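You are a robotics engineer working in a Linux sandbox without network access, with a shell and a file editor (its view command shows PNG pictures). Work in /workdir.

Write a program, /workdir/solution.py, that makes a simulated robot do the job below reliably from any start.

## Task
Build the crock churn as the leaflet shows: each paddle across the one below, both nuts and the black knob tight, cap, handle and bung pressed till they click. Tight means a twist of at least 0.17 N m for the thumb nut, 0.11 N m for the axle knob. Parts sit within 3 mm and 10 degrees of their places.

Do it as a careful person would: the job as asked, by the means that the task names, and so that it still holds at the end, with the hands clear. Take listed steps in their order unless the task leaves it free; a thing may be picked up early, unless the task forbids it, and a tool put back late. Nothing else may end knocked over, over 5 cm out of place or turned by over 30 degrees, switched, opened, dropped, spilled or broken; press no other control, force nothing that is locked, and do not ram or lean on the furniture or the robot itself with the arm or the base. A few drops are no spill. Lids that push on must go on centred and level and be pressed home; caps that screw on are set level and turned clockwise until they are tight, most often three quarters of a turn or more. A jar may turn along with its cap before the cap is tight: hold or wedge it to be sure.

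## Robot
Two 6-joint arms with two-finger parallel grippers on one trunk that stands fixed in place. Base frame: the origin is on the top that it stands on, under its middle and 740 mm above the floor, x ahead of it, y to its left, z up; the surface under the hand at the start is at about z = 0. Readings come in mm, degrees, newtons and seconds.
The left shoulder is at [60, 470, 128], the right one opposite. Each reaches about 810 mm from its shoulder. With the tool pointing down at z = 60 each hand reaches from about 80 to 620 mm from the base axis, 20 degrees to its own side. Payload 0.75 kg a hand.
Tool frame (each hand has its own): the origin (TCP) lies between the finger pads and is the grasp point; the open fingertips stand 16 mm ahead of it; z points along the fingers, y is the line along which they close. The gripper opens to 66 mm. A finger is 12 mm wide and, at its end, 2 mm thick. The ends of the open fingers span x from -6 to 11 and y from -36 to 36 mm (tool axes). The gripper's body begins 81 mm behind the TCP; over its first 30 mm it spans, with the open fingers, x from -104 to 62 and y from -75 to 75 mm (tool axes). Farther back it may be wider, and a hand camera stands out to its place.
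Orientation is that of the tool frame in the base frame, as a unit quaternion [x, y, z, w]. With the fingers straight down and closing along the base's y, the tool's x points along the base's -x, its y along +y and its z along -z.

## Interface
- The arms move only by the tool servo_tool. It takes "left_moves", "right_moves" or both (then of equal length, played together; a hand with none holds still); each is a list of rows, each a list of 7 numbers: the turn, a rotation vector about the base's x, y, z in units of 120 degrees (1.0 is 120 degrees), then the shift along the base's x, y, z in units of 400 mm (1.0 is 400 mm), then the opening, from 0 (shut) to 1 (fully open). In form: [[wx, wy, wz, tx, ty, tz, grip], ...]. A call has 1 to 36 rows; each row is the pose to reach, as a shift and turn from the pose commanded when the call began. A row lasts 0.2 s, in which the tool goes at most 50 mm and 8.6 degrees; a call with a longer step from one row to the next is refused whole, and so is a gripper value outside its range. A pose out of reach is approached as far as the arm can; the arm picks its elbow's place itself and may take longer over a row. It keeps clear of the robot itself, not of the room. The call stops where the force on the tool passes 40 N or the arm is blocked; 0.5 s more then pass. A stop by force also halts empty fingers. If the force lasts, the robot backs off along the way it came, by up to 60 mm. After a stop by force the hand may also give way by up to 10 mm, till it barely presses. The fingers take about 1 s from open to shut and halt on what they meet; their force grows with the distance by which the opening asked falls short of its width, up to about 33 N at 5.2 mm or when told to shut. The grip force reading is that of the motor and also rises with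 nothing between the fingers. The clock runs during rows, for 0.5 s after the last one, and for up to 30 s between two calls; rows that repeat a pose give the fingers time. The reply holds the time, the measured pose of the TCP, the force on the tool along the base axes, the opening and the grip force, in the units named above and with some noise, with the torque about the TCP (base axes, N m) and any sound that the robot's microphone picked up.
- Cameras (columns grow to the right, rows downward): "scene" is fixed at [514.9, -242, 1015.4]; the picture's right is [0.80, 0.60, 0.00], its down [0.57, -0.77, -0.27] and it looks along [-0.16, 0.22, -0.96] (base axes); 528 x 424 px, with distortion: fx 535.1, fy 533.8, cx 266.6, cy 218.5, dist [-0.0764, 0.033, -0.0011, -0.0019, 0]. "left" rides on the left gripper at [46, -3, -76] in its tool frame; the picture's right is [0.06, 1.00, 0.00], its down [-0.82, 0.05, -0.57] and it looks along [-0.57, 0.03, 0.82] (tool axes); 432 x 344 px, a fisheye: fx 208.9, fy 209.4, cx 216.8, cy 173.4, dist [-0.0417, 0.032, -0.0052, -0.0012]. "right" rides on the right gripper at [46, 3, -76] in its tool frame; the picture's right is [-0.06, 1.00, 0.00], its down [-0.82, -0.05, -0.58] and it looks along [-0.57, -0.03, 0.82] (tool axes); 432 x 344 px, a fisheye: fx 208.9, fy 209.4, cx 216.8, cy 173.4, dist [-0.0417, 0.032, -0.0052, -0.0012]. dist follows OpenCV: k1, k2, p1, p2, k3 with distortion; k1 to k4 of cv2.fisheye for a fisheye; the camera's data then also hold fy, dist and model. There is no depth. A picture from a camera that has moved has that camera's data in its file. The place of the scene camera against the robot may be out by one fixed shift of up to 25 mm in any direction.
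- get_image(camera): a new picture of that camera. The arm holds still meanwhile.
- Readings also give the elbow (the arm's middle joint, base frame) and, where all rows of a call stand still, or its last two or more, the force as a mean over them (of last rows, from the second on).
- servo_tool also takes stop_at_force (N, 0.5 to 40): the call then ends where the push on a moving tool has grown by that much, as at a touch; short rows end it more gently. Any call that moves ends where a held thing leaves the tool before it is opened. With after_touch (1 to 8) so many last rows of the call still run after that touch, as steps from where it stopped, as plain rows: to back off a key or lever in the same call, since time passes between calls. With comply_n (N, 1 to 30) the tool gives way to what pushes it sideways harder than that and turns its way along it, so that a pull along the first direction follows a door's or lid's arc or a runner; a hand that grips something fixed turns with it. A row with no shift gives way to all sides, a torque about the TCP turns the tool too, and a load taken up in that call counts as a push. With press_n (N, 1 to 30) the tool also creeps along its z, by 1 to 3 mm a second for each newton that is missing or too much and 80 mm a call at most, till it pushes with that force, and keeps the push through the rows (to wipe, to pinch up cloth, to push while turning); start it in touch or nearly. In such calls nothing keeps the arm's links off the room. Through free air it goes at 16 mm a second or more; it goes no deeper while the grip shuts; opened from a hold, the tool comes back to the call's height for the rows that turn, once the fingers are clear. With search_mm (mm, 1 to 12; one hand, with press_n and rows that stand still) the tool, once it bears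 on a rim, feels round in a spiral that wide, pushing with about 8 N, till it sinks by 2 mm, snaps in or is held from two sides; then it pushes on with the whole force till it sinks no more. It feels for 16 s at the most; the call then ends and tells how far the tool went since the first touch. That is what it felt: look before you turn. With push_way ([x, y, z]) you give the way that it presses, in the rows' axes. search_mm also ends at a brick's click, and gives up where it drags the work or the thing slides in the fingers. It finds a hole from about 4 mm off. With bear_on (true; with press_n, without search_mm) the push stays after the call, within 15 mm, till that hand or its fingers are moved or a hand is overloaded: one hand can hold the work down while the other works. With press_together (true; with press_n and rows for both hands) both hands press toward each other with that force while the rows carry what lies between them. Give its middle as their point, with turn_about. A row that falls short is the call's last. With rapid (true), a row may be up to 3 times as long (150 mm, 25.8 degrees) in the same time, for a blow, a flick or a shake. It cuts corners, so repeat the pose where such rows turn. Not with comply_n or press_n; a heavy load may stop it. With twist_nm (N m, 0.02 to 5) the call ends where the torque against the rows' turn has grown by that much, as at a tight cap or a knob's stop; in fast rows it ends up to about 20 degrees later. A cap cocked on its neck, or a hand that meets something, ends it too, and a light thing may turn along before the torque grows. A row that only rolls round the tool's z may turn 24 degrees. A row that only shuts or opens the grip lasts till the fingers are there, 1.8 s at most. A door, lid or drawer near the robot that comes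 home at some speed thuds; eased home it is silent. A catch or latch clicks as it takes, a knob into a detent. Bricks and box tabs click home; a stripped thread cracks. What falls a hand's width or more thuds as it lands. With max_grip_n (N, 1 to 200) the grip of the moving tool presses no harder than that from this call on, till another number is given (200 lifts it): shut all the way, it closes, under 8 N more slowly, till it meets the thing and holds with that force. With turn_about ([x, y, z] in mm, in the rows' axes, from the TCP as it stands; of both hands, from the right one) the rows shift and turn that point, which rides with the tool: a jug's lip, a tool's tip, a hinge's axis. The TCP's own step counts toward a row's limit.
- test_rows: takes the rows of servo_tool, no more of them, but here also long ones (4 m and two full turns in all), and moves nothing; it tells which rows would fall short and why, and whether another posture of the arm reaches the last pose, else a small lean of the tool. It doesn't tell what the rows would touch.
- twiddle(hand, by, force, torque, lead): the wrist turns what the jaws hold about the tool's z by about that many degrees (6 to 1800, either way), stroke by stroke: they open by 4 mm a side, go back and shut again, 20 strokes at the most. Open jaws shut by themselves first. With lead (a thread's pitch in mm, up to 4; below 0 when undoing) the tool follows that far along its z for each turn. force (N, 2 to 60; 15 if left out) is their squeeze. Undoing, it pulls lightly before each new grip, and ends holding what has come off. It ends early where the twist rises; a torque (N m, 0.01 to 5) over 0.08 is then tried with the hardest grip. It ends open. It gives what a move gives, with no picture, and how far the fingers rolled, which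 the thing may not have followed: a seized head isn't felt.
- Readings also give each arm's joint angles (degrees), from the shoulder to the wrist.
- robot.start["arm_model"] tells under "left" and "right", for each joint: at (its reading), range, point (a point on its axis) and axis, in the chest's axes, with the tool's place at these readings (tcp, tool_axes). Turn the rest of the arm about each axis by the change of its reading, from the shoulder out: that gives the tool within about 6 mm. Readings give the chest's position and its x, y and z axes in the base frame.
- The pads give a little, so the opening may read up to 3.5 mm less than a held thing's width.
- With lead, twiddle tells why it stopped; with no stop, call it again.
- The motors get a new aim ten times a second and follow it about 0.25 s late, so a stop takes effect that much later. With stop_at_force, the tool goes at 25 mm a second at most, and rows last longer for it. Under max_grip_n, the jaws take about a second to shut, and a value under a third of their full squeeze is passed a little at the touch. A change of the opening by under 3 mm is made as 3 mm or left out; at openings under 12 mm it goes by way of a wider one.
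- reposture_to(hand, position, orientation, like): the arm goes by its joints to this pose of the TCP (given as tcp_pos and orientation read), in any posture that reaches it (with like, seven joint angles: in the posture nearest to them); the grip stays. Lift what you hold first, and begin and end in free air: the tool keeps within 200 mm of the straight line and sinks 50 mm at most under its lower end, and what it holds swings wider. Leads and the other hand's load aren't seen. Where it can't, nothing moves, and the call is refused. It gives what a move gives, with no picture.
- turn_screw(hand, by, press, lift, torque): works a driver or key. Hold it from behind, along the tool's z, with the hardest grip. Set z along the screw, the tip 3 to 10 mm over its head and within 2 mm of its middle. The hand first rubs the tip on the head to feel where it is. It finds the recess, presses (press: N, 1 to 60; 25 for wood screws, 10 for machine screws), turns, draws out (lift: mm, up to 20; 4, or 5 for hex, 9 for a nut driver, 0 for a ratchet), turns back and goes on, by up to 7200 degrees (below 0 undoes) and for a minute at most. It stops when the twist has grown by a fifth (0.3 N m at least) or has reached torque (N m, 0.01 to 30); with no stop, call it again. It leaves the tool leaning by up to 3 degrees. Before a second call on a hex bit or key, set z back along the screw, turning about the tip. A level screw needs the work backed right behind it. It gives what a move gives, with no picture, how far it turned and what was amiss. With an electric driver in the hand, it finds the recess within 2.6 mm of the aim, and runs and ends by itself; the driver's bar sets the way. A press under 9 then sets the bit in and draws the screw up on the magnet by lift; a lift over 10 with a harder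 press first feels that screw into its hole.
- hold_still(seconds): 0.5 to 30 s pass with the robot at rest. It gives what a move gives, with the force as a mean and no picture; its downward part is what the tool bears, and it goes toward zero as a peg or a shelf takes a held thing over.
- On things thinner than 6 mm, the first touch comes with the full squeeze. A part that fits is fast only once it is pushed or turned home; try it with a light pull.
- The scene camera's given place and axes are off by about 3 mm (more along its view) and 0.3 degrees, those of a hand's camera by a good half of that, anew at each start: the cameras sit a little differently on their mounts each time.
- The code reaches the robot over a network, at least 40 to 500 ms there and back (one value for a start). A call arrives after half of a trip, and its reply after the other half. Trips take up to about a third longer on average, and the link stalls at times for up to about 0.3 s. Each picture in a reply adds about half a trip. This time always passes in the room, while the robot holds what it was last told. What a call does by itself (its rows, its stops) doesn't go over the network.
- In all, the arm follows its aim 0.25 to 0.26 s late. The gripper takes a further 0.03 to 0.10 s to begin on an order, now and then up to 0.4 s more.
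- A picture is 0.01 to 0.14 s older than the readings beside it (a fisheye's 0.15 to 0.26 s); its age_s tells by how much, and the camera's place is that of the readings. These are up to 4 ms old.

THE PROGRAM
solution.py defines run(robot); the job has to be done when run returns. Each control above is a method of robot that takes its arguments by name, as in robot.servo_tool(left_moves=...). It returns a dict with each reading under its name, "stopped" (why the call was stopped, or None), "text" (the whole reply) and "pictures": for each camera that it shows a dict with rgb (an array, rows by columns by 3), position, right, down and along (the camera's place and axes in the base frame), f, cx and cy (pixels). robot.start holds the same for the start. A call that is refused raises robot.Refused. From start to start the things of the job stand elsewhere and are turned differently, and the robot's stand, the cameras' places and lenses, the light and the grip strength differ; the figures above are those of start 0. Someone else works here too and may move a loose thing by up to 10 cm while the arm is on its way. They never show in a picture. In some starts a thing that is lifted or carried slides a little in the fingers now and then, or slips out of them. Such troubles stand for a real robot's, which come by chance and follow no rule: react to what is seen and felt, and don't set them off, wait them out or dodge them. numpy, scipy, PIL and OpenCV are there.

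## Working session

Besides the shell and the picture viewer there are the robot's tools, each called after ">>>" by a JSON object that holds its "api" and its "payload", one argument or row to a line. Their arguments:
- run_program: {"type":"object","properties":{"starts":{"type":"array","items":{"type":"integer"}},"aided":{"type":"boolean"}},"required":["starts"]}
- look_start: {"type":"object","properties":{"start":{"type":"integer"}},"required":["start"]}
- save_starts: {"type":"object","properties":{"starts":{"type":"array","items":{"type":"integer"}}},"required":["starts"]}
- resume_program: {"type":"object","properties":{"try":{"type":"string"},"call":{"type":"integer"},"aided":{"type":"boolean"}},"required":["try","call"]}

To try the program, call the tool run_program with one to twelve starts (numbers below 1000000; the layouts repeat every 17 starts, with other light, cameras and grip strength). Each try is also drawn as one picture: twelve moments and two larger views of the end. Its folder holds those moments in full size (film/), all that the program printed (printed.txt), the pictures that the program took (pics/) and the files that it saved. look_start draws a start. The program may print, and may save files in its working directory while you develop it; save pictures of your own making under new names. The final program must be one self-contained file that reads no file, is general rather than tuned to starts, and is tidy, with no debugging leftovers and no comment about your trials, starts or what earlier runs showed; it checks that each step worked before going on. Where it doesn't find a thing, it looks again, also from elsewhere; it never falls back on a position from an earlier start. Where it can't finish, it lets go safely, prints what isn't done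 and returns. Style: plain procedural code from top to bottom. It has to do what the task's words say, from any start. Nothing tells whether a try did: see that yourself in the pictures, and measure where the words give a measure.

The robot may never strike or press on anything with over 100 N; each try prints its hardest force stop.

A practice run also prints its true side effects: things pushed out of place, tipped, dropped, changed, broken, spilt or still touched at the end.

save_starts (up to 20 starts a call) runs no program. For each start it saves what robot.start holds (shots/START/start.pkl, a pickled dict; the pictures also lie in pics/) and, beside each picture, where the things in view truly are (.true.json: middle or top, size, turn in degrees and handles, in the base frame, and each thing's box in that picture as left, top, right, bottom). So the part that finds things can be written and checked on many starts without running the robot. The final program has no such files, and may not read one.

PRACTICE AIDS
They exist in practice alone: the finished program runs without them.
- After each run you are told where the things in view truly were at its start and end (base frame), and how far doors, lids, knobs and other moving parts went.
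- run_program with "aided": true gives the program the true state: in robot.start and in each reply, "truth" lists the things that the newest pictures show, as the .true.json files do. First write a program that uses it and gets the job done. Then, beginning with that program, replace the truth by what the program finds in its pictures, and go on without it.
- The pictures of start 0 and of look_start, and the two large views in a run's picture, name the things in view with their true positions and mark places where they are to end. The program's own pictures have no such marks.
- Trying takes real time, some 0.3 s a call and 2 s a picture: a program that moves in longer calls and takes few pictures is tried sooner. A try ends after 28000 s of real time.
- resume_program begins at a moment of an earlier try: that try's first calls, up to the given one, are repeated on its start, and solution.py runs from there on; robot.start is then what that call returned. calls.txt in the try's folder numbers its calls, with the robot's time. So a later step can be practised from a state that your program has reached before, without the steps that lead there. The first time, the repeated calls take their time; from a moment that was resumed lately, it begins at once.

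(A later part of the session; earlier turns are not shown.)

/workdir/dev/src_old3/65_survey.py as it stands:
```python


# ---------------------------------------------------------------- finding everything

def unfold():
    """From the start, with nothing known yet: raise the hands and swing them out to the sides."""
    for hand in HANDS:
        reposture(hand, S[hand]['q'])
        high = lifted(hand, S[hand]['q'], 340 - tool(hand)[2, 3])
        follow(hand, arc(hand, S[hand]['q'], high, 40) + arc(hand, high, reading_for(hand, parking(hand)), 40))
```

```bash
cd /workdir; cat src/60_grasp.py src/65_survey.py
```

```text
# ---------------------------------------------------------------- choosing a grasp, taking up and setting down

SLIP = np.array([2, .4, 2, .03, .08, .08])             # how far a thing may sit from where the fingers were set on it


def leans_to(most, step=6):
    return np.radians([0] + [s * a for a in range(step, most + 1, step) for s in (1, -1)])


def pose_cost(hand, T, points, world, lift):
    """What it costs to have the tool at T and to lift it from there; inf where that cannot be."""
    qs = [joints(hand, T[:3, 3] + dz * UP, T[:3, :3]) for dz in (0, lift)]
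    spare = min(arm_room(hand, q) for q in qs)
    clear = room(apply(T, points), world) if spare > 0 else 0
    if clear < 2:
        return np.inf
    return np.degrees(np.arccos(min(-T[2, 2], 1))) + 40 / min(clear, 12) + 300 / min(spare + 2, 26) + 2 * qs[0][5] ** 2 + max(0, 45 - np.degrees(qs[0][2])) ** 2 / 25


def jaws_free(shape, G, gap):
    """How far the fingers stay from the other parts of the thing that they grip."""
    return distance(shape['beside'], apply(inv(G), hand_points(gap)[:60])).min() if 'beside' in shape else 99


def grasp_costs(hand, thing, shape, W, gap, lift, leans, falls=(0,), shove=False):
    """What each grasp of a thing at W costs, by jaws and lean, and how far above W the hand has to stay.
    With shove, the closing fingers may turn the thing."""
    world, points = obstacles(thing, W), hand_points(gap)
    costs = np.full((len(shape['jaws']), len(leans)), np.inf)
    stays = np.zeros(costs.shape)
    for i, j in np.ndindex(costs.shape):
        G = grasp(shape, np.radians(shape['jaws'][i]), leans[j])
        T = W @ inv(G)
        if not can_reach(hand, raised(T, falls[-1])) or apply(inv(G), points)[:, 2].min() < shape['floor'] + 1:
            continue
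        free = jaws_free(shape, G, gap if shove else shape['width'])
        for fall in falls if free > (2 if shove else .3) else ():
            costs[i, j] = pose_cost(hand, raised(T, fall), points, world, lift - fall) + fall / 4 + 12 / (2 + min(free, 6))
            stays[i, j] = fall
            if np.isfinite(costs[i, j]):
                break
    return costs, stays


def plan_direct(thing, W, job):
    """The best hand and grasp for taking a thing from W straight to its seat."""
    shape, ways, leans = SHAPES[job['name']], [dict(cost=np.inf)], leans_to(job['lean'])
    jaws = np.array(shape['jaws'])
    turns = jaws[None] - jaws[:, None]
    for hand in HANDS:
        if hand not in job['costs']:
            job['costs'][hand] = grasp_costs(hand, thing, shape, seat(job), shape['width'] + 8, job['clear'] + 22, leans, job['falls'])
        put, stays = job['costs'][hand]
        if np.isfinite(put.min()):
            take = grasp_costs(hand, thing, shape, W, shape['width'] + 18, 45, leans)[0]
            total = take[:, None] + put[None] + np.where(turns % (shape['period'] or 1), np.inf, 0)[..., None]
            i, k, j = np.unravel_index(total.argmin(), total.shape)
            ways.append(dict(cost=total[i, k, j], hand=hand, shape=shape, grasp=grasp(shape, np.radians(jaws[i]), leans[j]),
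                             gap=shape['width'] + 18, turn=np.radians(turns[i, k]), fall=stays[k, j]))
    return min(ways, key=lambda way: way['cost'])


def on_board(W, margin=0):
    return all(np.abs((inv(where(part('board'))) @ W)[:2, 3]) < BOARD - margin)


def arm_length(job, P):
    """How far the places P are from the nearest shoulder whose hand can do the job."""
    return np.min([np.linalg.norm(P - S[h]['shoulder'], axis=-1) + 999 * np.isinf(job['costs'][h][0].min()) for h in HANDS], 0)


def free_spots(thing, job, hand):
    """Places on the board, or on the plate while that lies there, from which a thing is easily brought to its seat."""
    grid = tiles(where(part('board')), BOARD - max(thing['shape']['size'], 35), 5)
    free = np.min([distance(solids, apply(U, grid)) for solids, U in obstacles(thing)], 0) - thing['shape']['size']
    far, spots = np.linalg.norm(grid - S[hand]['shoulder'], axis=1), []
    for k in np.argsort(np.maximum(arm_length(job, grid), 500) + np.maximum(far, 540) - np.minimum(free, 40)):
        if free[k] > 15 and len(spots) < 6 and all(norm(grid[k] - p) > 25 for p in spots):
            spots.append(grid[k])
    plate = part('plate')
    return spots + [apply(where(plate), (x, 0, 10)) for x in (-48, 48) if plate['state'] == 'lying' and plate is not thing]


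def plan_spot(thing, job, hand, G):
    """Where to set down a thing that is held as G, so that it can be taken up well; and what that costs."""
    shape, points, puts = thing['shape'], hand_points(thing['shape']['width'] + 14), []
    for p in free_spots(thing, job, hand):
        world, here = obstacles(thing, pose(p)), []
        for yaw in np.radians(ANY):
            spot = flat(*p, yaw)
            if room(apply(spot, body_points(thing)), world) > 12:
                here.append((pose_cost(hand, spot @ inv(G), points, world, 45), spot))
        puts += sorted(here, key=first)[:3 if shape['period'] else 1]
    puts = [(cost / 3 + min(plan_direct(thing, spot, job)['cost'], arm_length(job, spot[:3, 3])), spot) for cost, spot in puts if np.isfinite(cost)]
    return min(puts + [(np.inf, None)], key=first)


def turned_free(shape, G):
    """A grasp after the closing fingers have turned the thing till they are clear of its other parts."""
    turns = sorted(np.radians(range(-60, 61, 3)), key=abs)
    return next((G @ flat(yaw=a) for a in turns if jaws_free(shape, G @ flat(yaw=a), shape['width']) > 0), G)


def holds(thing):
    """How a thing may be held, with the opening for it, in groups; the later ones are for tight corners."""
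    shape = thing['shape']
    groups = [[(shape, 66 if 'beside' in shape else shape['width'] + 22)], [(shape, shape['width'] + 10)]]
    return groups + [[(dict(shape, **end), end['width'] + 9) for end in shape.get('ends', [])]]


def plan_relay(thing, job):
    """The easiest grasp of a thing by any hand, however it leans, for moving it to a better spot."""
    ways, leans = [dict(cost=np.inf)], leans_to(54, 3)
    for group in holds(thing):
        for (shape, gap), hand in product(group, HANDS):
            take = grasp_costs(hand, thing, shape, where(thing), gap, 45, leans, shove=True)[0]
            i, j = np.unravel_index(take.argmin(), take.shape)
            if np.isfinite(take[i, j]):
                G = grasp(shape, np.radians(shape['jaws'][i]), leans[j])
                cost, spot = plan_spot(thing, job, hand, turned_free(shape, G))
                ways.append(dict(cost=take[i, j] + cost, hand=hand, shape=shape, grasp=G, gap=gap, spot=spot))
        if any(np.isfinite(way['cost']) for way in ways):
            break
    return min(ways, key=lambda way: way['cost'])


def use(hand):
    """Get the other arm out of the way."""
    park(HANDS[1 - HANDS.index(hand)])


def look_at(P, hands=HANDS, least=150):
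    """Take a picture of the place P with a hand's camera, from as near as is safe."""
    ways, world, points = [], obstacles(), hand_points(66)
    for hand, swing, lean, rise in product(hands, np.radians(range(-90, 91, 30)), np.radians([0, 15, 30]), (0, 30, 60, 100)):
        R = pointing(heading(hand, P) + swing, lean)
        sight, eye = R @ (-.34, 0, .94), R @ S[hand]['mount'][:3, 3]
        T = pose(P - eye + sight * (max(least, P[2] + 50) + rise + eye[2] - P[2]) / sight[2], R)
        if can_reach(hand, T) and room(apply(T, points), world) > 15:
            far = np.abs(reading_for(hand, T) - S[hand]['q']).max()
            ways.append((pose_cost(hand, T, points, world, 0) + rise / 3 + 5 * far, hand, T))
    if not ways:
        raise Trouble('no hand can look there')
    _, hand, T = min(ways, key=first)
    use(hand)
    travel(hand, T, grip=1.)
    return dict(look(hand), place=P)


def find_again(thing, hand, radius, span):
    if not see_lying(look(hand), thing, radius, span):
        raise Trouble('the %s is not where it was' % thing['name'])


def mind_held(view, thing, spread):
    if see_held(view, thing, spread) < GOOD:
        raise Trouble('the %s cannot be made out in the fingers' % thing['name'])


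def take_up(thing, way):
    """Take a thing up; false if it turns out to lie otherwise than the grasp was planned for."""
    hand, shape, G, planned = way['hand'], way['shape'], way['grasp'], where(thing)
    arm, clear = S[hand], shape['top'] + 3 - shape['floor']
    use(hand)
    travel(hand, raised(planned @ inv(G), max(45, clear + 15)), grip=way['gap'] / 66)
    find_again(thing, hand, 25, 180 if shape['size'] < 40 else 20)
    moved = apart(planned, where(thing))
    if norm(moved[:2]) > 15 or abs(moved[5]) > np.radians(10):
        return False
    settle(hand, where(thing) @ inv(G), PINCH, clear, 15)
    find_again(thing, hand, 6, 6)
    for stand in S['things']:
        if stand['name'] == STANDS.get(thing['name']) and norm((where(stand) - where(thing))[:3, 3]) < 30:
            stand['pose'] = thing['pose']
    T = where(thing) @ inv(G)
    settle(hand, T, PINCH, clear)
    lower(hand, T)
    G = inv(tool(hand)) @ where(thing)
    set_jaws(hand, 0)
    if abs(arm['gap'] + 1.5 - shape['width']) > 4:
        raise Trouble('the fingers missed the %s' % thing['name'])
    G[1, 3] -= apply(G, np.r_[shape.get('at', (0, 0)), shape['floor'] + 8])[1]
    thing.update(state='held', hand=hand, shape=shape, origin=where(thing), pose=turned_free(shape, G))
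    arm['held'] = thing
    go(hand, lifted_clear(hand, raised(T, 30)), 10)
    mind_held(look(hand), thing, SLIP)
    return True


def let_go(thing, state, W, gap):
    hand = thing['hand']
    set_jaws(hand, gap)
    S[hand]['held'] = None
    thing.update(state=state, shape=SHAPES[thing['name']], pose=inv(base() if state == 'built' else board()) @ W)


def set_down(thing, job, spot):
    """Lay a held thing where it is best taken up again; failing that, on the given spot."""
    hand = thing['hand']
    if norm((where(thing) - seat(job))[:2, 3]) < 20 and height_of(thing, job) < job['clear'] + 15:
        rise(hand, job['clear'] + 20 - height_of(thing, job), 8)
    cost, best = plan_spot(thing, job, hand, thing['pose'])
    spot = best if np.isfinite(cost) else spot
    travel(hand, raised(spot, 25) @ inv(thing['pose']))
    see_held(look(hand), thing, SLIP)
    go(hand, raised(spot, 4) @ inv(thing['pose']), 10)
    go(hand, raised(spot, -3) @ inv(thing['pose']), 3, learn=False)
    W = where(thing)
    let_go(thing, 'lying', flat(W[0, 3], W[1, 3], spot[2, 3], yaw_of(W)), thing['shape']['width'] + 14)
    rise(hand, 40, 12)


# ---------------------------------------------------------------- finding everything

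SURE = .5                                              # the score from which a thing counts as found


def new_thing(name, T, state='lying'):
    return dict(name=name, shape=SHAPES[name], pose=T, state=state)


def upright(T, z):
    return flat(T[0, 3], T[1, 3], z, yaw_of(T))


def unfold():
    """From the start, with nothing known yet: raise the hands and swing them out to the sides."""
    for hand in HANDS:
        reposture(hand, S[hand]['q'])
        high = lifted(hand, S[hand]['q'], 340 - tool(hand)[2, 3])
        follow(hand, arc(hand, S[hand]['q'], high, 40) + arc(hand, high, reading_for(hand, parking(hand)), 40))


def likeliest(view, shape, W, half, span, most):
    """The best matches of an upright shape in a rectangle round W, turned by up to span degrees from it."""
    C, yaws = camera(view), yaws_near(shape, yaw_of(W), span)
    radius = min(max(norm((C - W)[:3, 3]) / (20 if shape['face'] > 22 else 9), 30), max(half))
    found = [match for P in tiles(W, half, radius / 1.2) for match in search(view, C, shape, flat(*P), radius, yaws)]
    best = []
    for _, T in sorted(found, key=first, reverse=True):
        if len(best) < most and all(norm((T - U)[:3, 3]) > 6 for U in best):
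            best.append(T)
    return best


def find_crock(view):
    def tried(T):
        S['x'][SLOT['churn']:][:3] = T[0, 3], T[1, 3], yaw_of(T)
        return measure(view, part('crock'), FIXED, learn=False)[1]
    tried(max(likeliest(view, SHAPES['crock'], board() @ flat(380), (260, 330), 90, 6), key=tried, default=base()))
    return measure(view, part('crock'), FIXED)[1] > SURE


def find_fixture(view, thing, guesses, half, span):
    """Find the board or the leaflet near one of the guesses; true if it was found."""
    def tried(T):
        return measure(view, dict(thing, pose=inv(board()) @ T), np.array([20, 20, .3, .002, .002, .05]), learn=False)[::-1]
    found = [tried(T) for W in guesses for T in likeliest(view, thing['shape'], W, half, span, 8)]
    score, T = max(found + [(SURE, None)], key=first)
    if score > SURE:
        thing['pose'] = upright(T, thing['pose'][2, 3])
    return score > SURE


def find_ground(view):
    """Find the crock, the board under it and the leaflet beside it, which tells the churn's back from its front."""
    if not (find_crock(view) and find_fixture(view, part('board'), [base()], (120, 120), 12)):
        return False
    sides = [base() @ flat(yaw=a) @ flat(0, 240, -10) for a in (0, np.pi)]
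    facing = [W for W in sides if (inv(W) @ camera(view))[:3, 3] @ (0, -.87, .5) > 300]
    if not find_fixture(view, part('leaflet'), facing, (130, 70), 14):
        return False
    S['x'][SLOT['churn'] + 2] += np.pi * (abs(wrap(yaw_of(where(part('leaflet'))) - yaw_of(base()))) > np.pi / 2)
    return True


def get_bearings(start):
    """Find the ground plan in the scene camera, then bring that and both hands to terms on the crock."""
    S['things'] = [new_thing('crock', flat(), 'built'), new_thing('board', flat(), 'fixed'), new_thing('leaflet', flat(z=-10), 'fixed')]
    S['landmark'] = part('crock')
    start_filter(start)
    unfold()
    for reply in (None, start):
        start_filter(start)
        view = look('scene', reply)
        if find_ground(view):
            break
    else:
        raise Trouble('the crock and the leaflet cannot be found')
    for hand in sorted(HANDS, key=lambda hand: -norm(S[hand]['shoulder'] - where(part('leaflet'))[:3, 3])):
        fixtures = [(thing, inv(camera(view)) @ where(thing)) for thing in (part('board'), part('leaflet'))]
        see_churn(look_over(apply(base(), 84 * UP), [hand]), 25)
        see_landmark(view)
        for thing, T in fixtures:
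            find_fixture(view, thing, [upright(camera(view) @ T, where(thing)[2, 3])], (25, 25), 2)
    S['stood'] = base()


def look_over(P, hands=HANDS):
    """Look at a place, keeping over anything that may stand on the board."""
    S['things'].append(new_thing('headroom', part('board')['pose'], 'fixed'))
    try:
        return look_at(P, hands)
    finally:
        S['things'].pop()


def off_tint(view, shape, T):
    """By how much the colours of a thing's top, at T in the camera's axes, miss those of its kind."""
    if 'tint' not in shape:
        return 0
    if 'ground' not in view:
        uv = pixels(view, apply(inv(camera(view)), tiles(where(part('board')), BOARD - 10, 6)))
        view['ground'] = np.median(sample(view['image'], uv[sample(view['clear'], uv, cv2.INTER_NEAREST) > 0]), 0)
    P = np.vstack([shape['top'] * UP, ring(.55 * shape['size'], shape['top'])[:, :3]])
    top = np.log((sample(view['image'], pixels(view, apply(T, P))) + 8) / (view['ground'] + 8))
    r, g, b = np.median(top[1:], 0)
    tint = np.array([(r + g + b) / 3, r - g, g - b, top[0].mean() - (r + g + b) / 3])
    return min(2 * np.abs(tint - np.clip(tint, *shape['tint'])).sum(), .4)


def judged(views, name, W):
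    """A thing supposed at W, scored and placed by the three views that show that place best."""
    W = W if on_board(W) else upright(W, board()[2, 3] - 10)
    thing, shape = new_thing(name, inv(board()) @ W), SHAPES[name]

    def worth(view):
        T = inv(camera(view)) @ W
        seen = len(seen_edges(view, shape, T, hiders(view, thing))[0]) / len(outline(shape, inv(T)[:3, 3]))
        return (view['f'] / norm(T[:3, 3])) ** 2 * max(seen - .6, 1e-6) * (T[2, 3] > 0)
    marks = []
    for weight, view in sorted(((worth(view), view) for view in views), key=first, reverse=True)[:3]:
        C = camera(view)
        for _, U in search(view, C, shape, W, 14, yaws_near(shape, yaw_of(W), 180 if shape['size'] < 40 else 6), 1):
            T, _, score = fit(view, shape, inv(C) @ U, LOOSE + (0, 0, 2, .01, .01, 0), hiders(view, thing))
            marks.append((weight, score - off_tint(view, shape, T), C @ T))
    score = sum(weight * score for weight, score, _ in marks) / (sum(map(first, marks)) + 1e-3) - .12 * (not on_board(W))
    return dict(thing, score=score, pose=upright(marks[0][2] if marks else W, thing['pose'][2, 3]))


def stands_free(thing):
    """Whether a thing could stand there: outside the crock, in nothing but its own stand, and not in the air."""
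    stand = next((t for t in S['things'] if t['name'] == STANDS.get(thing['name'])), None)
    W, world = where(thing), obstacles(stand)
    P = apply(W, np.vstack([body_points(thing), (0, 0, 0)]) * (.8, .8, 0))
    if thing['pose'][2, 3] > 15:
        return room(P + 4 * UP, world) > -1 and room(P[-1:] - 4 * UP, world) < 0
    return room(P + 4 * UP, world) > -1 and norm((W - base())[:2, 3]) > 60


def proposals(view, name, count):
    """Where a view suggests things of a kind: on the board, and on the plate or, for that itself, on its rack."""
    W = where(part('board'))
    areas = [(W, BOARD + 30)] if view['name'] == 'scene' else [(upright(pose(view['place']), W[2, 3]), (130, 130))]
    if name == 'plate':
        areas += [(raised(W, 12), half) for W, half in areas]
    else:
        areas += [(raised(where(t), 10), (80, 56)) for t in S['things'] if t['name'] == 'plate']
    return [T for W, half in areas for T in likeliest(view, SHAPES[name], W, half, 180, count + (4 if view['name'] == 'scene' else 1))]


def take_stock(views, wanted):
    """Find the wanted things, the large ones first. The scene camera proposes, and where that fails the hands do."""
    def missing(name):
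        return wanted.count(name) - len(lying(name))
    S['things'] = [t for t in S['things'] if t['state'] != 'lying']
    for kinds in (['plate'], ['wheel'], ['paddle'], ['shaft'], [name for name in SHAPES if 'tint' in SHAPES[name]]):
        found = []
        for sources, enough in ((views[:1], SURE + .06), (views[1:], SURE - .04)):
            found += [judged(views, name, W) for name in kinds if missing(name)
                      for view in sources for W in proposals(view, name, missing(name))]
            for thing in sorted(found, key=lambda t: -t['score']):
                if thing['score'] > enough and missing(thing['name']) and stands_free(thing):
                    S['things'].append(thing)


def survey(todo):
    """Find the parts for the jobs still to do: from afar with the arms out of the way, then from close above."""
    for hand in HANDS:
        park(hand)
    views = [look('scene')]
    see_landmark(views[0])
    for P in sorted(tiles(where(part('board')), BOARD, 100), key=lambda P: P[1]):
        try:
            views.append(look_over(P))
        except Trouble as trouble:
            print('Passing over a part of the board: %s.' % trouble)
    take_stock(views, [job['name'] for job in todo])
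    for job in todo:
        job['costs'] = {}
    for name, stand in STANDS.items():
        if lying(name) and all(t['name'] != stand for t in S['things']):
            S['things'].append(new_thing(stand, part(name)['pose'], 'fixed'))
```

```bash
cd /workdir; cat src/70_build.py src/80_run.py; cat dev/u.py
```

```text
# ---------------------------------------------------------------- putting the parts together

PLAY = dict(crock=np.array([.5, .5, .1, .001, .001, .008]), shaft=np.array([.3, .3, .1, .02, .02, .02]),
            wheel=np.array([.5, .5, .3, .01, .01, .1]))        # how far these may shift within the churn


def new_job(name, on, rel, entry, level, clear, finish=None, lean=6, falls=(0,), twist=0.):
    """A part's seat is at rel on another. Counted from there, it meets its seat's mouth at the height entry,
    is surely in below level, and is free of everything at clear."""
    return dict(locals(), costs={}, thing=None, turn=0., fall=0, finished=False)


def seat(job):
    return where(part(job['on'])) @ job['rel']


def over(thing, job, height):
    """The tool's pose with the held thing so high over its seat."""
    return seat(job) @ flat(z=height, yaw=job['turn']) @ inv(thing['pose'])


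def height_of(thing, job):
    return (inv(seat(job)) @ where(thing))[2, 3]


def plan_way(thing, job):
    """Straight to its seat if that is easy enough, else by way of a better spot."""
    direct = plan_direct(thing, where(thing), job)
    relay = plan_relay(thing, job) if direct['cost'] > 60 else direct
    return relay if relay['cost'] < direct['cost'] else direct


def choose(job):
    """The nearest part for a job that can be grasped, and the way to do it."""
    for thing in sorted(lying(job['name']), key=lambda t: (t is not job['thing'], norm((where(t) - seat(job))[:2, 3]))):
        way = plan_way(thing, job)
        if np.isfinite(way['cost']):
            return thing, way
    raise Trouble('no hand can get at the %s' % job['name'])


def fetch(job):
    """Get a part for the job into a hand that can put it in."""
    for _ in range(6):
        job['thing'], way = choose(job)
        if take_up(job['thing'], way):
            if 'spot' not in way:
                return job.update(turn=way['turn'], fall=way['fall'])
            set_down(job['thing'], job, way['spot'])
    raise Trouble('no hand can bring the %s to its place' % job['name'])


def see_churn(view, radius=0):
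    if see_landmark(view, radius) < GOOD:
        raise Trouble('the churn is not where it was')


def make_sure_it_fits(thing, job):
    hand, T = thing['hand'], over(thing, job, job['fall'])
    points = apply(T, hand_points(S[hand]['gap']))
    if not (can_reach(hand, T) and can_reach(hand, over(thing, job, job['clear'] + 8))) or room(points, obstacles(thing, seat(job))) < -1:
        raise Trouble('the %s sits askew in the fingers' % thing['name'])


def sight(thing, job, radius=0):
    """Look at the held thing and at its seat, both in one picture."""
    hand, on = thing['hand'], part(job['on'])
    view = look(hand)
    mind_held(view, thing, SLIP / 2)
    (see_landmark if thing['name'] == 'plate' else see_churn)(view, radius)
    if on is not S['landmark']:
        see_built(view, on, PLAY[job['on']])
    make_sure_it_fits(thing, job)


def hover(thing, job):
    """Hold the thing just over its seat's mouth."""
    settle(thing['hand'], over(thing, job, job['entry']), thing['pose'][:3, 3], job['clear'] - job['entry'] + 8)


def touch(thing, job, dx, dy):
    """Lower the thing at its seat's mouth, so far aside along the tool's axes, and farther if it seems to be going in.
    Gives the height at which it stops."""
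    hand = thing['hand']
    T = pose(tool(hand)[:3, :3] @ (dx, dy, 0)) @ over(thing, job, job['entry'])
    dip(hand, T, thing['pose'][:3, 3], -7, free=False)
    if job['level'] <= height_of(thing, job) < job['entry'] - 1.5:
        dip(hand, T, thing['pose'][:3, 3], -11, free=False)
    return height_of(thing, job)


def engage(thing, job):
    """Bring the thing and get it past the mouth of its seat; where it stands on the rim, look and try beside."""
    hand, S['clicked'] = thing['hand'], False
    loosen(1.5)
    make_sure_it_fits(thing, job)
    travel(hand, over(thing, job, max(job['clear'] + 28, 122 - seat(job)[2, 3])))
    sight(thing, job, 20)
    hover(thing, job)
    for dx, dy in ((0, 0), (0, 0), (1.1, 0), (-1.1, 0), (0, 1.1), (0, -1.1), (0, 0), (2, 0), (-2, 0)):
        sight(thing, job)
        hover(thing, job)
        if touch(thing, job, dx, dy) < job['level']:
            return
        dip(hand, over(thing, job, job['entry']), thing['pose'][:3, 3], job['clear'] - job['entry'] + 10, 5)
        loosen(1)
    raise Trouble('the %s does not go on' % thing['name'])


def release(thing, job, height=0.):
    hand = thing['hand']
    let_go(thing, 'built', seat(job) @ flat(z=height, yaw=job['turn']), thing['shape']['width'] + 8)
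    rise(hand, job['clear'] - job['fall'] + 20, 12)


def slide_home(thing, job):
    hand = thing['hand']
    go(hand, raised(tool(hand), (job['fall'] or -3) - height_of(thing, job)), 5, learn=False)
    release(thing, job)


def roll(hand, by, step=22):
    """Roll the tool about the pads' middle by so many degrees, clockwise from behind. Gives the torque it ends with."""
    arm, n = S[hand], int(abs(by) / step) + 1
    p, R = chain(hand, arm['aim'])[2:]
    axis, pivot = R[:, 2], R[:, 0] * PINCH[0]
    rows = [[*(axis * by / 120 * (i + 1) / n).tolist(), 0, 0, 0, arm['grip']] for i in range(n)]
    reply = note(S['robot'].servo_tool(**{hand + '_moves': rows}, turn_about=pivot.tolist()))
    Q = turn(axis * np.radians(by))
    arm['aim'] = joints(hand, p + pivot - Q @ pivot, Q @ R)
    if fell_short(reply):
        lose_aim(hand)
    return -np.array(reply[hand + '_wrist_torque']) @ axis


def mesh_home(thing, job):
    """Where the wheel's teeth stand on the pinion's, rock it till it sinks."""
    hand = thing['hand']
    go(hand, raised(tool(hand), -3 - height_of(thing, job)), 4, learn=False)
    for by in (6, -12, 18, -24, 30, -36, 42):
        if height_of(thing, job) < 5:
            break
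        roll(hand, by, 4)
    go(hand, over(thing, job, -3), 3, learn=False)
    release(thing, job)


def astray(thing):
    """How far the pads' middle is off a part's axis."""
    return norm((apply(tool(thing['hand']), PINCH) - where(thing)[:3, 3])[:2])


def wind_back(thing):
    """Roll the open fingers back as far as they go. Gives what the wrist's own friction reads on the way."""
    hand = thing['hand']
    if S[hand]['lost'] or astray(thing) > 3.5:
        rise(hand, 30)
    if S[hand]['lost']:
        reposture(hand, S[hand]['q'])
    by = -155 - np.degrees(S[hand]['aim'][5])
    n = int(abs(by) / 109) + 1
    return [-roll(hand, by / n) for _ in range(n) if by < -10]


def straddle(thing, job):
    """Set the open fingers evenly round a part that sits on its thread."""
    hand = thing['hand']
    loosen(1.5)
    view = look(hand)
    see_churn(view)
    thing['pose'] = inv(base()) @ seat(job) @ flat(z=height_of(thing, job))
    if see_built(view, thing, np.array([1.5, 1.5, 1.5, .02, .02, .01])) < GOOD:
        raise Trouble('the %s is not on its thread' % thing['name'])
    T = pose(np.r_[where(thing)[:2, 3], seat(job)[2, 3] + 9], about(2, yaw_of(tool(hand))) @ about(0, np.pi)) @ pose(-PINCH)
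    off = apart(tool(hand), T)
    if astray(thing) > 3.5 or off[2] > 8 or norm(off[3:]) > np.radians(2.2):
        rise(hand, max(18 - off[2], 1))
        settle(hand, T, PINCH, 10)
    elif astray(thing) > 1.1 or abs(off[2]) > 2.5:
        dip(hand, T, PINCH, 7)
    else:
        return
    lower(hand, T)


def spin(thing, friction):
    """One quick stroke with a light grip; false if it met resistance."""
    hand = thing['hand']
    set_jaws(hand, 0, max_grip_n=11)
    for _ in range(4):
        if roll(hand, 76) - friction > .13 or S[hand]['lost'] or astray(thing) > 4:
            return False
    return True


def tighten(thing, twist, friction):
    """One stroke in small steps with the hardest grip; true once the twist is reached."""
    hand, felt, hard = thing['hand'], [0, 0], 0
    set_jaws(hand, 0)
    while S[hand]['aim'][5] < 2.6 and not S[hand]['lost'] and hard < 10 and astray(thing) < 5:
        felt.append(roll(hand, 3 if felt[-1] > .075 else 11) - friction)
        hard += felt[-1] > .1
        if min(felt[-2:]) > twist or felt[-1] > twist + .07:
            return True
    return False


def screw_home(thing, job):
    hand, gap = thing['hand'], thing['shape']['width'] + 13
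    if thing['state'] == 'held':
        let_go(thing, 'built', seat(job) @ flat(z=height_of(thing, job)), gap)
    else:
        use(hand)
        travel(hand, raised(where(thing), 40) @ inv(grasp(thing['shape'], heading(hand, where(thing)[:3, 3]) + np.pi / 2, 0)), gap / 66)
    friction, free = [], True
    for _ in range(16):
        friction += wind_back(thing)
        straddle(thing, job)
        if abs(wrap(yaw_of(base()) - yaw_of(S['stood']))) > np.radians(20):
            raise Trouble('the crock turns along with the %s' % thing['name'])
        if free and height_of(thing, job) > 1.7:
            free, tight = spin(thing, np.median(friction or [.12])), False
        else:
            free, tight = True, tighten(thing, job['twist'], np.median(friction or [.12]))
        set_jaws(hand, gap, max_grip_n=200)
        if tight:
            return rise(hand, 30)
    raise Trouble('the %s does not get tight' % thing['name'])


def bear_down(hand, force):
    """Lead shoulder and elbow so that the tool bears straight down with about that force; the wrist keeps its aim."""
    arm = S[hand]
    lever = np.array([chain(hand, arm['q'] + e)[2][2] - chain(hand, arm['q'])[2][2] for e in np.eye(6)[1:3] * 1e-5]) / 1e-2
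    aim = arm['aim'].copy()
    aim[1:3] = arm['q'][1:3] + arm['lag'][1:3, 0] - force * lever / STIFFNESS
    return send(hand, spaced(hand, list(np.linspace(arm['aim'], aim, 5)[1:])) + [aim] * 2)


def press(hand, most, way):
    """Bear down ever harder, till it clicks, the force reads most, or the tool has sunk by more than the way."""
    floor = tool(hand)[2, 3] - way
    for force in range(4, most + 3, 3):
        reply = bear_down(hand, force)
        if S['clicked'] or reply['stopped'] or reply[hand + '_wrist_force'][2] > most or tool(hand)[2, 3] < floor:
            break
    bear_down(hand, 0)


def poke(thing, job):
    """Press on a part's top with the shut fingertips of the hand that gets there best."""
    points, world, P = hand_points(0), obstacles(thing), apply(where(thing), thing['shape']['top'] * UP)
    ways = [(hand, pointing(heading(hand, P) + swing, 0)) for hand in HANDS for swing in np.radians(range(-90, 91, 30))]
    hand, R = min(ways, key=lambda way: pose_cost(way[0], pose(P, way[1]) @ pose(-TIP), points, world, 30) + 15 * (way[0] != thing['hand']))
    use(hand)
    travel(hand, pose(P + 25 * UP, R) @ pose(-TIP), grip=.6)
    loosen(1.5)
    view = look(hand)
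    see_churn(view, 8)
    if see_built(view, thing, np.array([1.5, 1.5, 1, .07, .07, .01])) < GOOD or height_of(thing, job) > job['level'] + 2:
        raise Trouble('the %s does not stand in its seat' % thing['name'])
    set_jaws(hand, 0)
    T = pose(apply(where(thing), thing['shape']['top'] * UP), R) @ pose(-TIP)
    settle(hand, T, TIP, 10)
    dip(hand, T, TIP, -4, free=False)
    if norm((tool(hand) - T)[:3, 3]) < 6:
        press(hand, 33, 10)
    rise(hand, 25)


def press_home(thing, job):
    """Press a part in, first in the fingers and then, harder, with their tips, till it clicks."""
    if thing['state'] == 'held':
        dip(thing['hand'], over(thing, job, 0), thing['pose'][:3, 3], -2, free=False)
        press(thing['hand'], 9, 8)
        release(thing, job, max(height_of(thing, job), 0))
    for _ in range(2):
        if not S['clicked']:
            poke(thing, job)
    if not S['clicked']:
        raise Trouble('the %s does not click' % thing['name'])
    thing['pose'] = inv(base()) @ seat(job)


def inspect(thing, hands, least=150):
    """Look at a part of the churn from close above."""
    view = look_at(apply(where(thing), thing['shape']['top'] * UP), hands, least)
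    loosen(1.5)
    see_churn(view, 8)
    return view


def cover(plate):
    """From now on the plate stands for the churn; find the studs and the shaft against it."""
    shaft = part('shaft')
    shaft['pose'] = flat(z=8, yaw=wrap(yaw_of(S['top paddle']['pose']), np.pi / 2))
    S['landmark'] = plate
    view = inspect(shaft, [plate['hand']])
    see_built(view, part('crock'), 2 * PLAY['crock'])
    see_built(view, shaft, PLAY['shaft'])


def is_home(thing, job):
    off = apart(seat(job) @ flat(yaw=job['turn']), where(thing))
    return norm(off[:2]) < 4 and abs(off[2]) < 5


def check(thing, job):
    """Make sure that a part sits in its place."""
    if thing['name'] == 'plate':
        return cover(thing)
    score = see_built(inspect(thing, [thing['hand']]), thing, np.array([1, 1, 2.5, .01, .01, .1]))
    if score < GOOD or not is_home(thing, job):
        raise Trouble('the %s is not in its place' % thing['name'])


def jobs():
    return ([new_job('shaft', 'crock', flat(z=8), 14, 11, 14, slide_home, 18)]
            + [new_job('paddle', 'shaft', flat(z=19.5 + 13 * i, yaw=i * np.pi / 2), 78.5 - 13 * i, 75 - 13 * i, 88.5 - 13 * i,
                       slide_home, falls=range(0, 41, 5)) for i in range(4)]
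            + [new_job('plate', 'crock', flat(z=84.5), 20, 17, 32, slide_home, 18)]
            + [new_job('nut', 'crock', flat(x, 0, 95), 9, 7.5, 9, screw_home, 0, twist=.22) for x in (-70, 70)]
            + [new_job('pinion', 'shaft', flat(z=87), 10, 6.8, 21, slide_home),
               new_job('cap', 'shaft', flat(z=100), 8, 5.5, 8, press_home),
               new_job('wheel', 'plate', flat(0, 45.5, 10), 21, 18, 31, mesh_home),
               new_job('knob', 'plate', flat(0, 45.5, 33.3), 8, 6.6, 8, screw_home, 0, twist=.16),
               new_job('handle', 'wheel', flat(0, 23.7, 8), 12.5, 9.5, 26, press_home),
               new_job('bung', 'plate', flat(0, -37.1, 13.5), 8, 8.2, 8, press_home)])


# ---------------------------------------------------------------- the whole job, and what to do when a step fails

def free_hands(job):
    """Put down or let go of what the hands have, and lift them clear."""
    for hand in HANDS:
        arm, thing = S[hand], S[hand]['held']
        if thing and grips_it(hand):
            set_down(thing, job, thing['origin'])
        elif thing:
            arm['held'], thing['state'] = None, 'lying'
        if tool(hand)[2, 3] < 220:
            set_jaws(hand, max(arm['gap'], SHAPES[job['name']]['width'] + 10) * (arm['gap'] > 3), max_grip_n=200)
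            rise(hand, 45)


def look_at_seat(job):
    """The best match of the part on its seat, at any height, with its score."""
    home = inv(base()) @ seat(job) @ flat(yaw=job['turn'])
    view = inspect(new_thing(job['name'], home, 'built'), HANDS, 190)
    things = [new_thing(job['name'], raised(home, height), 'built') for height in np.arange(0, job['entry'] + 5, 5)]
    return max(((see_built(view, thing, np.array([1.5, 1.5, 2.5, .05, .05, .15])), thing) for thing in things), key=first)


def recover(job, todo):
    """After trouble, find out where the part has got to: onto its seat, or somewhere on the board."""
    thing, hand = job['thing'], job['thing'].get('hand')
    was_held = thing['state'] == 'held' and grips_it(hand)
    free_hands(job)
    if was_held:
        return
    thing['state'] = 'lying'
    S['things'] = [t for t in S['things'] if t is not thing]
    score, found = look_at_seat(job) if hand else (0, None)
    if score < SURE + .15:
        survey(todo)
        others = lying(job['name'])
        if score < GOOD or len(others) == [j['name'] for j in todo].count(job['name']) and min(t['score'] for t in others) > score:
            job['finished'] = False
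            return
    job['thing'] = dict(found, hand=hand)
    S['things'].append(job['thing'])
    resumable = job['finish'] in (screw_home, press_home) and height_of(found, job) < job['level'] + 2
    if not is_home(found, job):
        job['finished'] = False
    if not (resumable or is_home(found, job)):
        job['thing'].update(state='lying', pose=inv(board()) @ upright(where(found), where(found)[2, 3]))


def put_in(job, todo):
    """Fetch a job's part, put it in and check it; a part that is on its seat already is only finished."""
    if job['thing'] is None or job['thing']['state'] != 'built':
        if not lying(job['name']):
            survey(todo)
        if not lying(job['name']):
            raise Trouble('the %s cannot be found' % job['name'])
        fetch(job)
        engage(job['thing'], job)
    thing = job['thing']
    if not job['finished'] and (thing['state'] == 'held' or job['finish'] in (screw_home, press_home)):
        job['finish'](thing, job)
    job['finished'] = True
    check(thing, job)
    if thing['name'] == 'paddle':
        S['top paddle'] = thing


def insist(job, todo):
    """Do a job, with a few fresh tries after trouble; true if it is done."""
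    for attempt in range(6):
        try:
            if attempt and job['thing']:
                recover(job, todo)
            put_in(job, todo)
            return True
        except (Trouble, S['robot'].Refused) as trouble:
            print('Trouble with the %s: %s.' % (job['name'], trouble))
    return False


def run(robot):
    S.clear()
    S['robot'], todo = robot, jobs()
    for hand in HANDS:
        new_arm(robot.start, hand)
    note(robot.start)
    try:
        get_bearings(robot.start)
        while todo and insist(todo[0], todo):
            todo.pop(0)
        if todo:
            free_hands(todo[0])
        for hand in HANDS:
            park(hand)
    except (Trouble, robot.Refused) as trouble:
        print('Stopped: %s.' % trouble)
    print('Not done: %s.' % ', '.join(job['name'] for job in todo) if todo else 'The churn is built.')
_run=run
def _L(): return ' '.join('%s %.2f %s'%(t['name'],t.get('score',0),(inv(base())@where(t))[:3,3].round().astype(int).tolist()+[round(np.degrees(yaw_of(inv(base())@where(t))))]) for t in S['things'] if t['state']=='lying')
traced('survey',lambda r,*a:'cpu %.0f %s'%(time.process_time(),_L()))
traced('find_ground',lambda r,v:'%s board %s leaflet %s'%(r,B(where(part('board'))),B(where(part('leaflet')))))
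traced('get_bearings',lambda r,v:'board %s leaflet %s'%(B(where(part('board'))),B(where(part('leaflet')))))
traced('look_at_seat',lambda r,j:'%.2f %s'%(r[0],B(where(r[1]))))
traced('recover',lambda r,j,t:'%s finished %s'%(j['thing']['state'],j['finished']))
traced('plan_way',lambda r,t,j:'%s %s cost %.0f %s'%(t['name'],r.get('hand'),r['cost'],'relay gap %.0f'%r['gap'] if 'spot' in r else ''))
_put_in=put_in; _recover=recover; _insist=insist
def loud(f):
    def g(*a):
        try: return f(*a)
        except Exception as e:
            tb=[x.name for x in traceback.extract_tb(e.__traceback__) if x.name not in('g',)]
            print('TROUBLE',repr(e) if not isinstance(e,Trouble) else e,'@',now(),'#%d'%(len(LOG)-1),'/'.join(tb),extra(S['reply'])); raise
    return g
put_in=loud(_put_in); recover=loud(_recover)
def insist(job,todo):
    print('-----',14-len(todo),job['name']); r=_insist(job,todo)
    if r and CK: S['todo']=todo[1:]; checkpoint(job['name'])
    return r
def run(robot):
    robot=Spy(robot)
    try:
        if robot.start['time_s']>0:
            S['robot']=robot; restore(robot); S['calls0']=0; todo=S['todo']
            for j in todo: j['finish']=globals()[j['finish']] if isinstance(j['finish'],str) else j['finish']
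            while len(todo)>LEFT and insist(todo[0],todo): todo.pop(0)
            for h in HANDS: park(h)
        else: _run(robot)
        look('scene')
    except Exception: print(traceback.format_exc()); _print('CRASH',traceback.format_exc()[-300:])
    finally: dump()
def checkpoint(tag):
    d={k:v for k,v in S.items() if k not in('robot',)}; d['todo']=[dict(j,finish=j['finish'].__name__) for j in d['todo']]
    n=max(i for i,x in enumerate(LOG) if 'left_tcp_pos' in x[2])
    pickle.dump(d,open('/workdir/ck/%s.pkl'%key(S['reply']),'wb')); print('== CHECKPOINT',tag,'call',n,'t',now())
CK=True; LEFT=0
```

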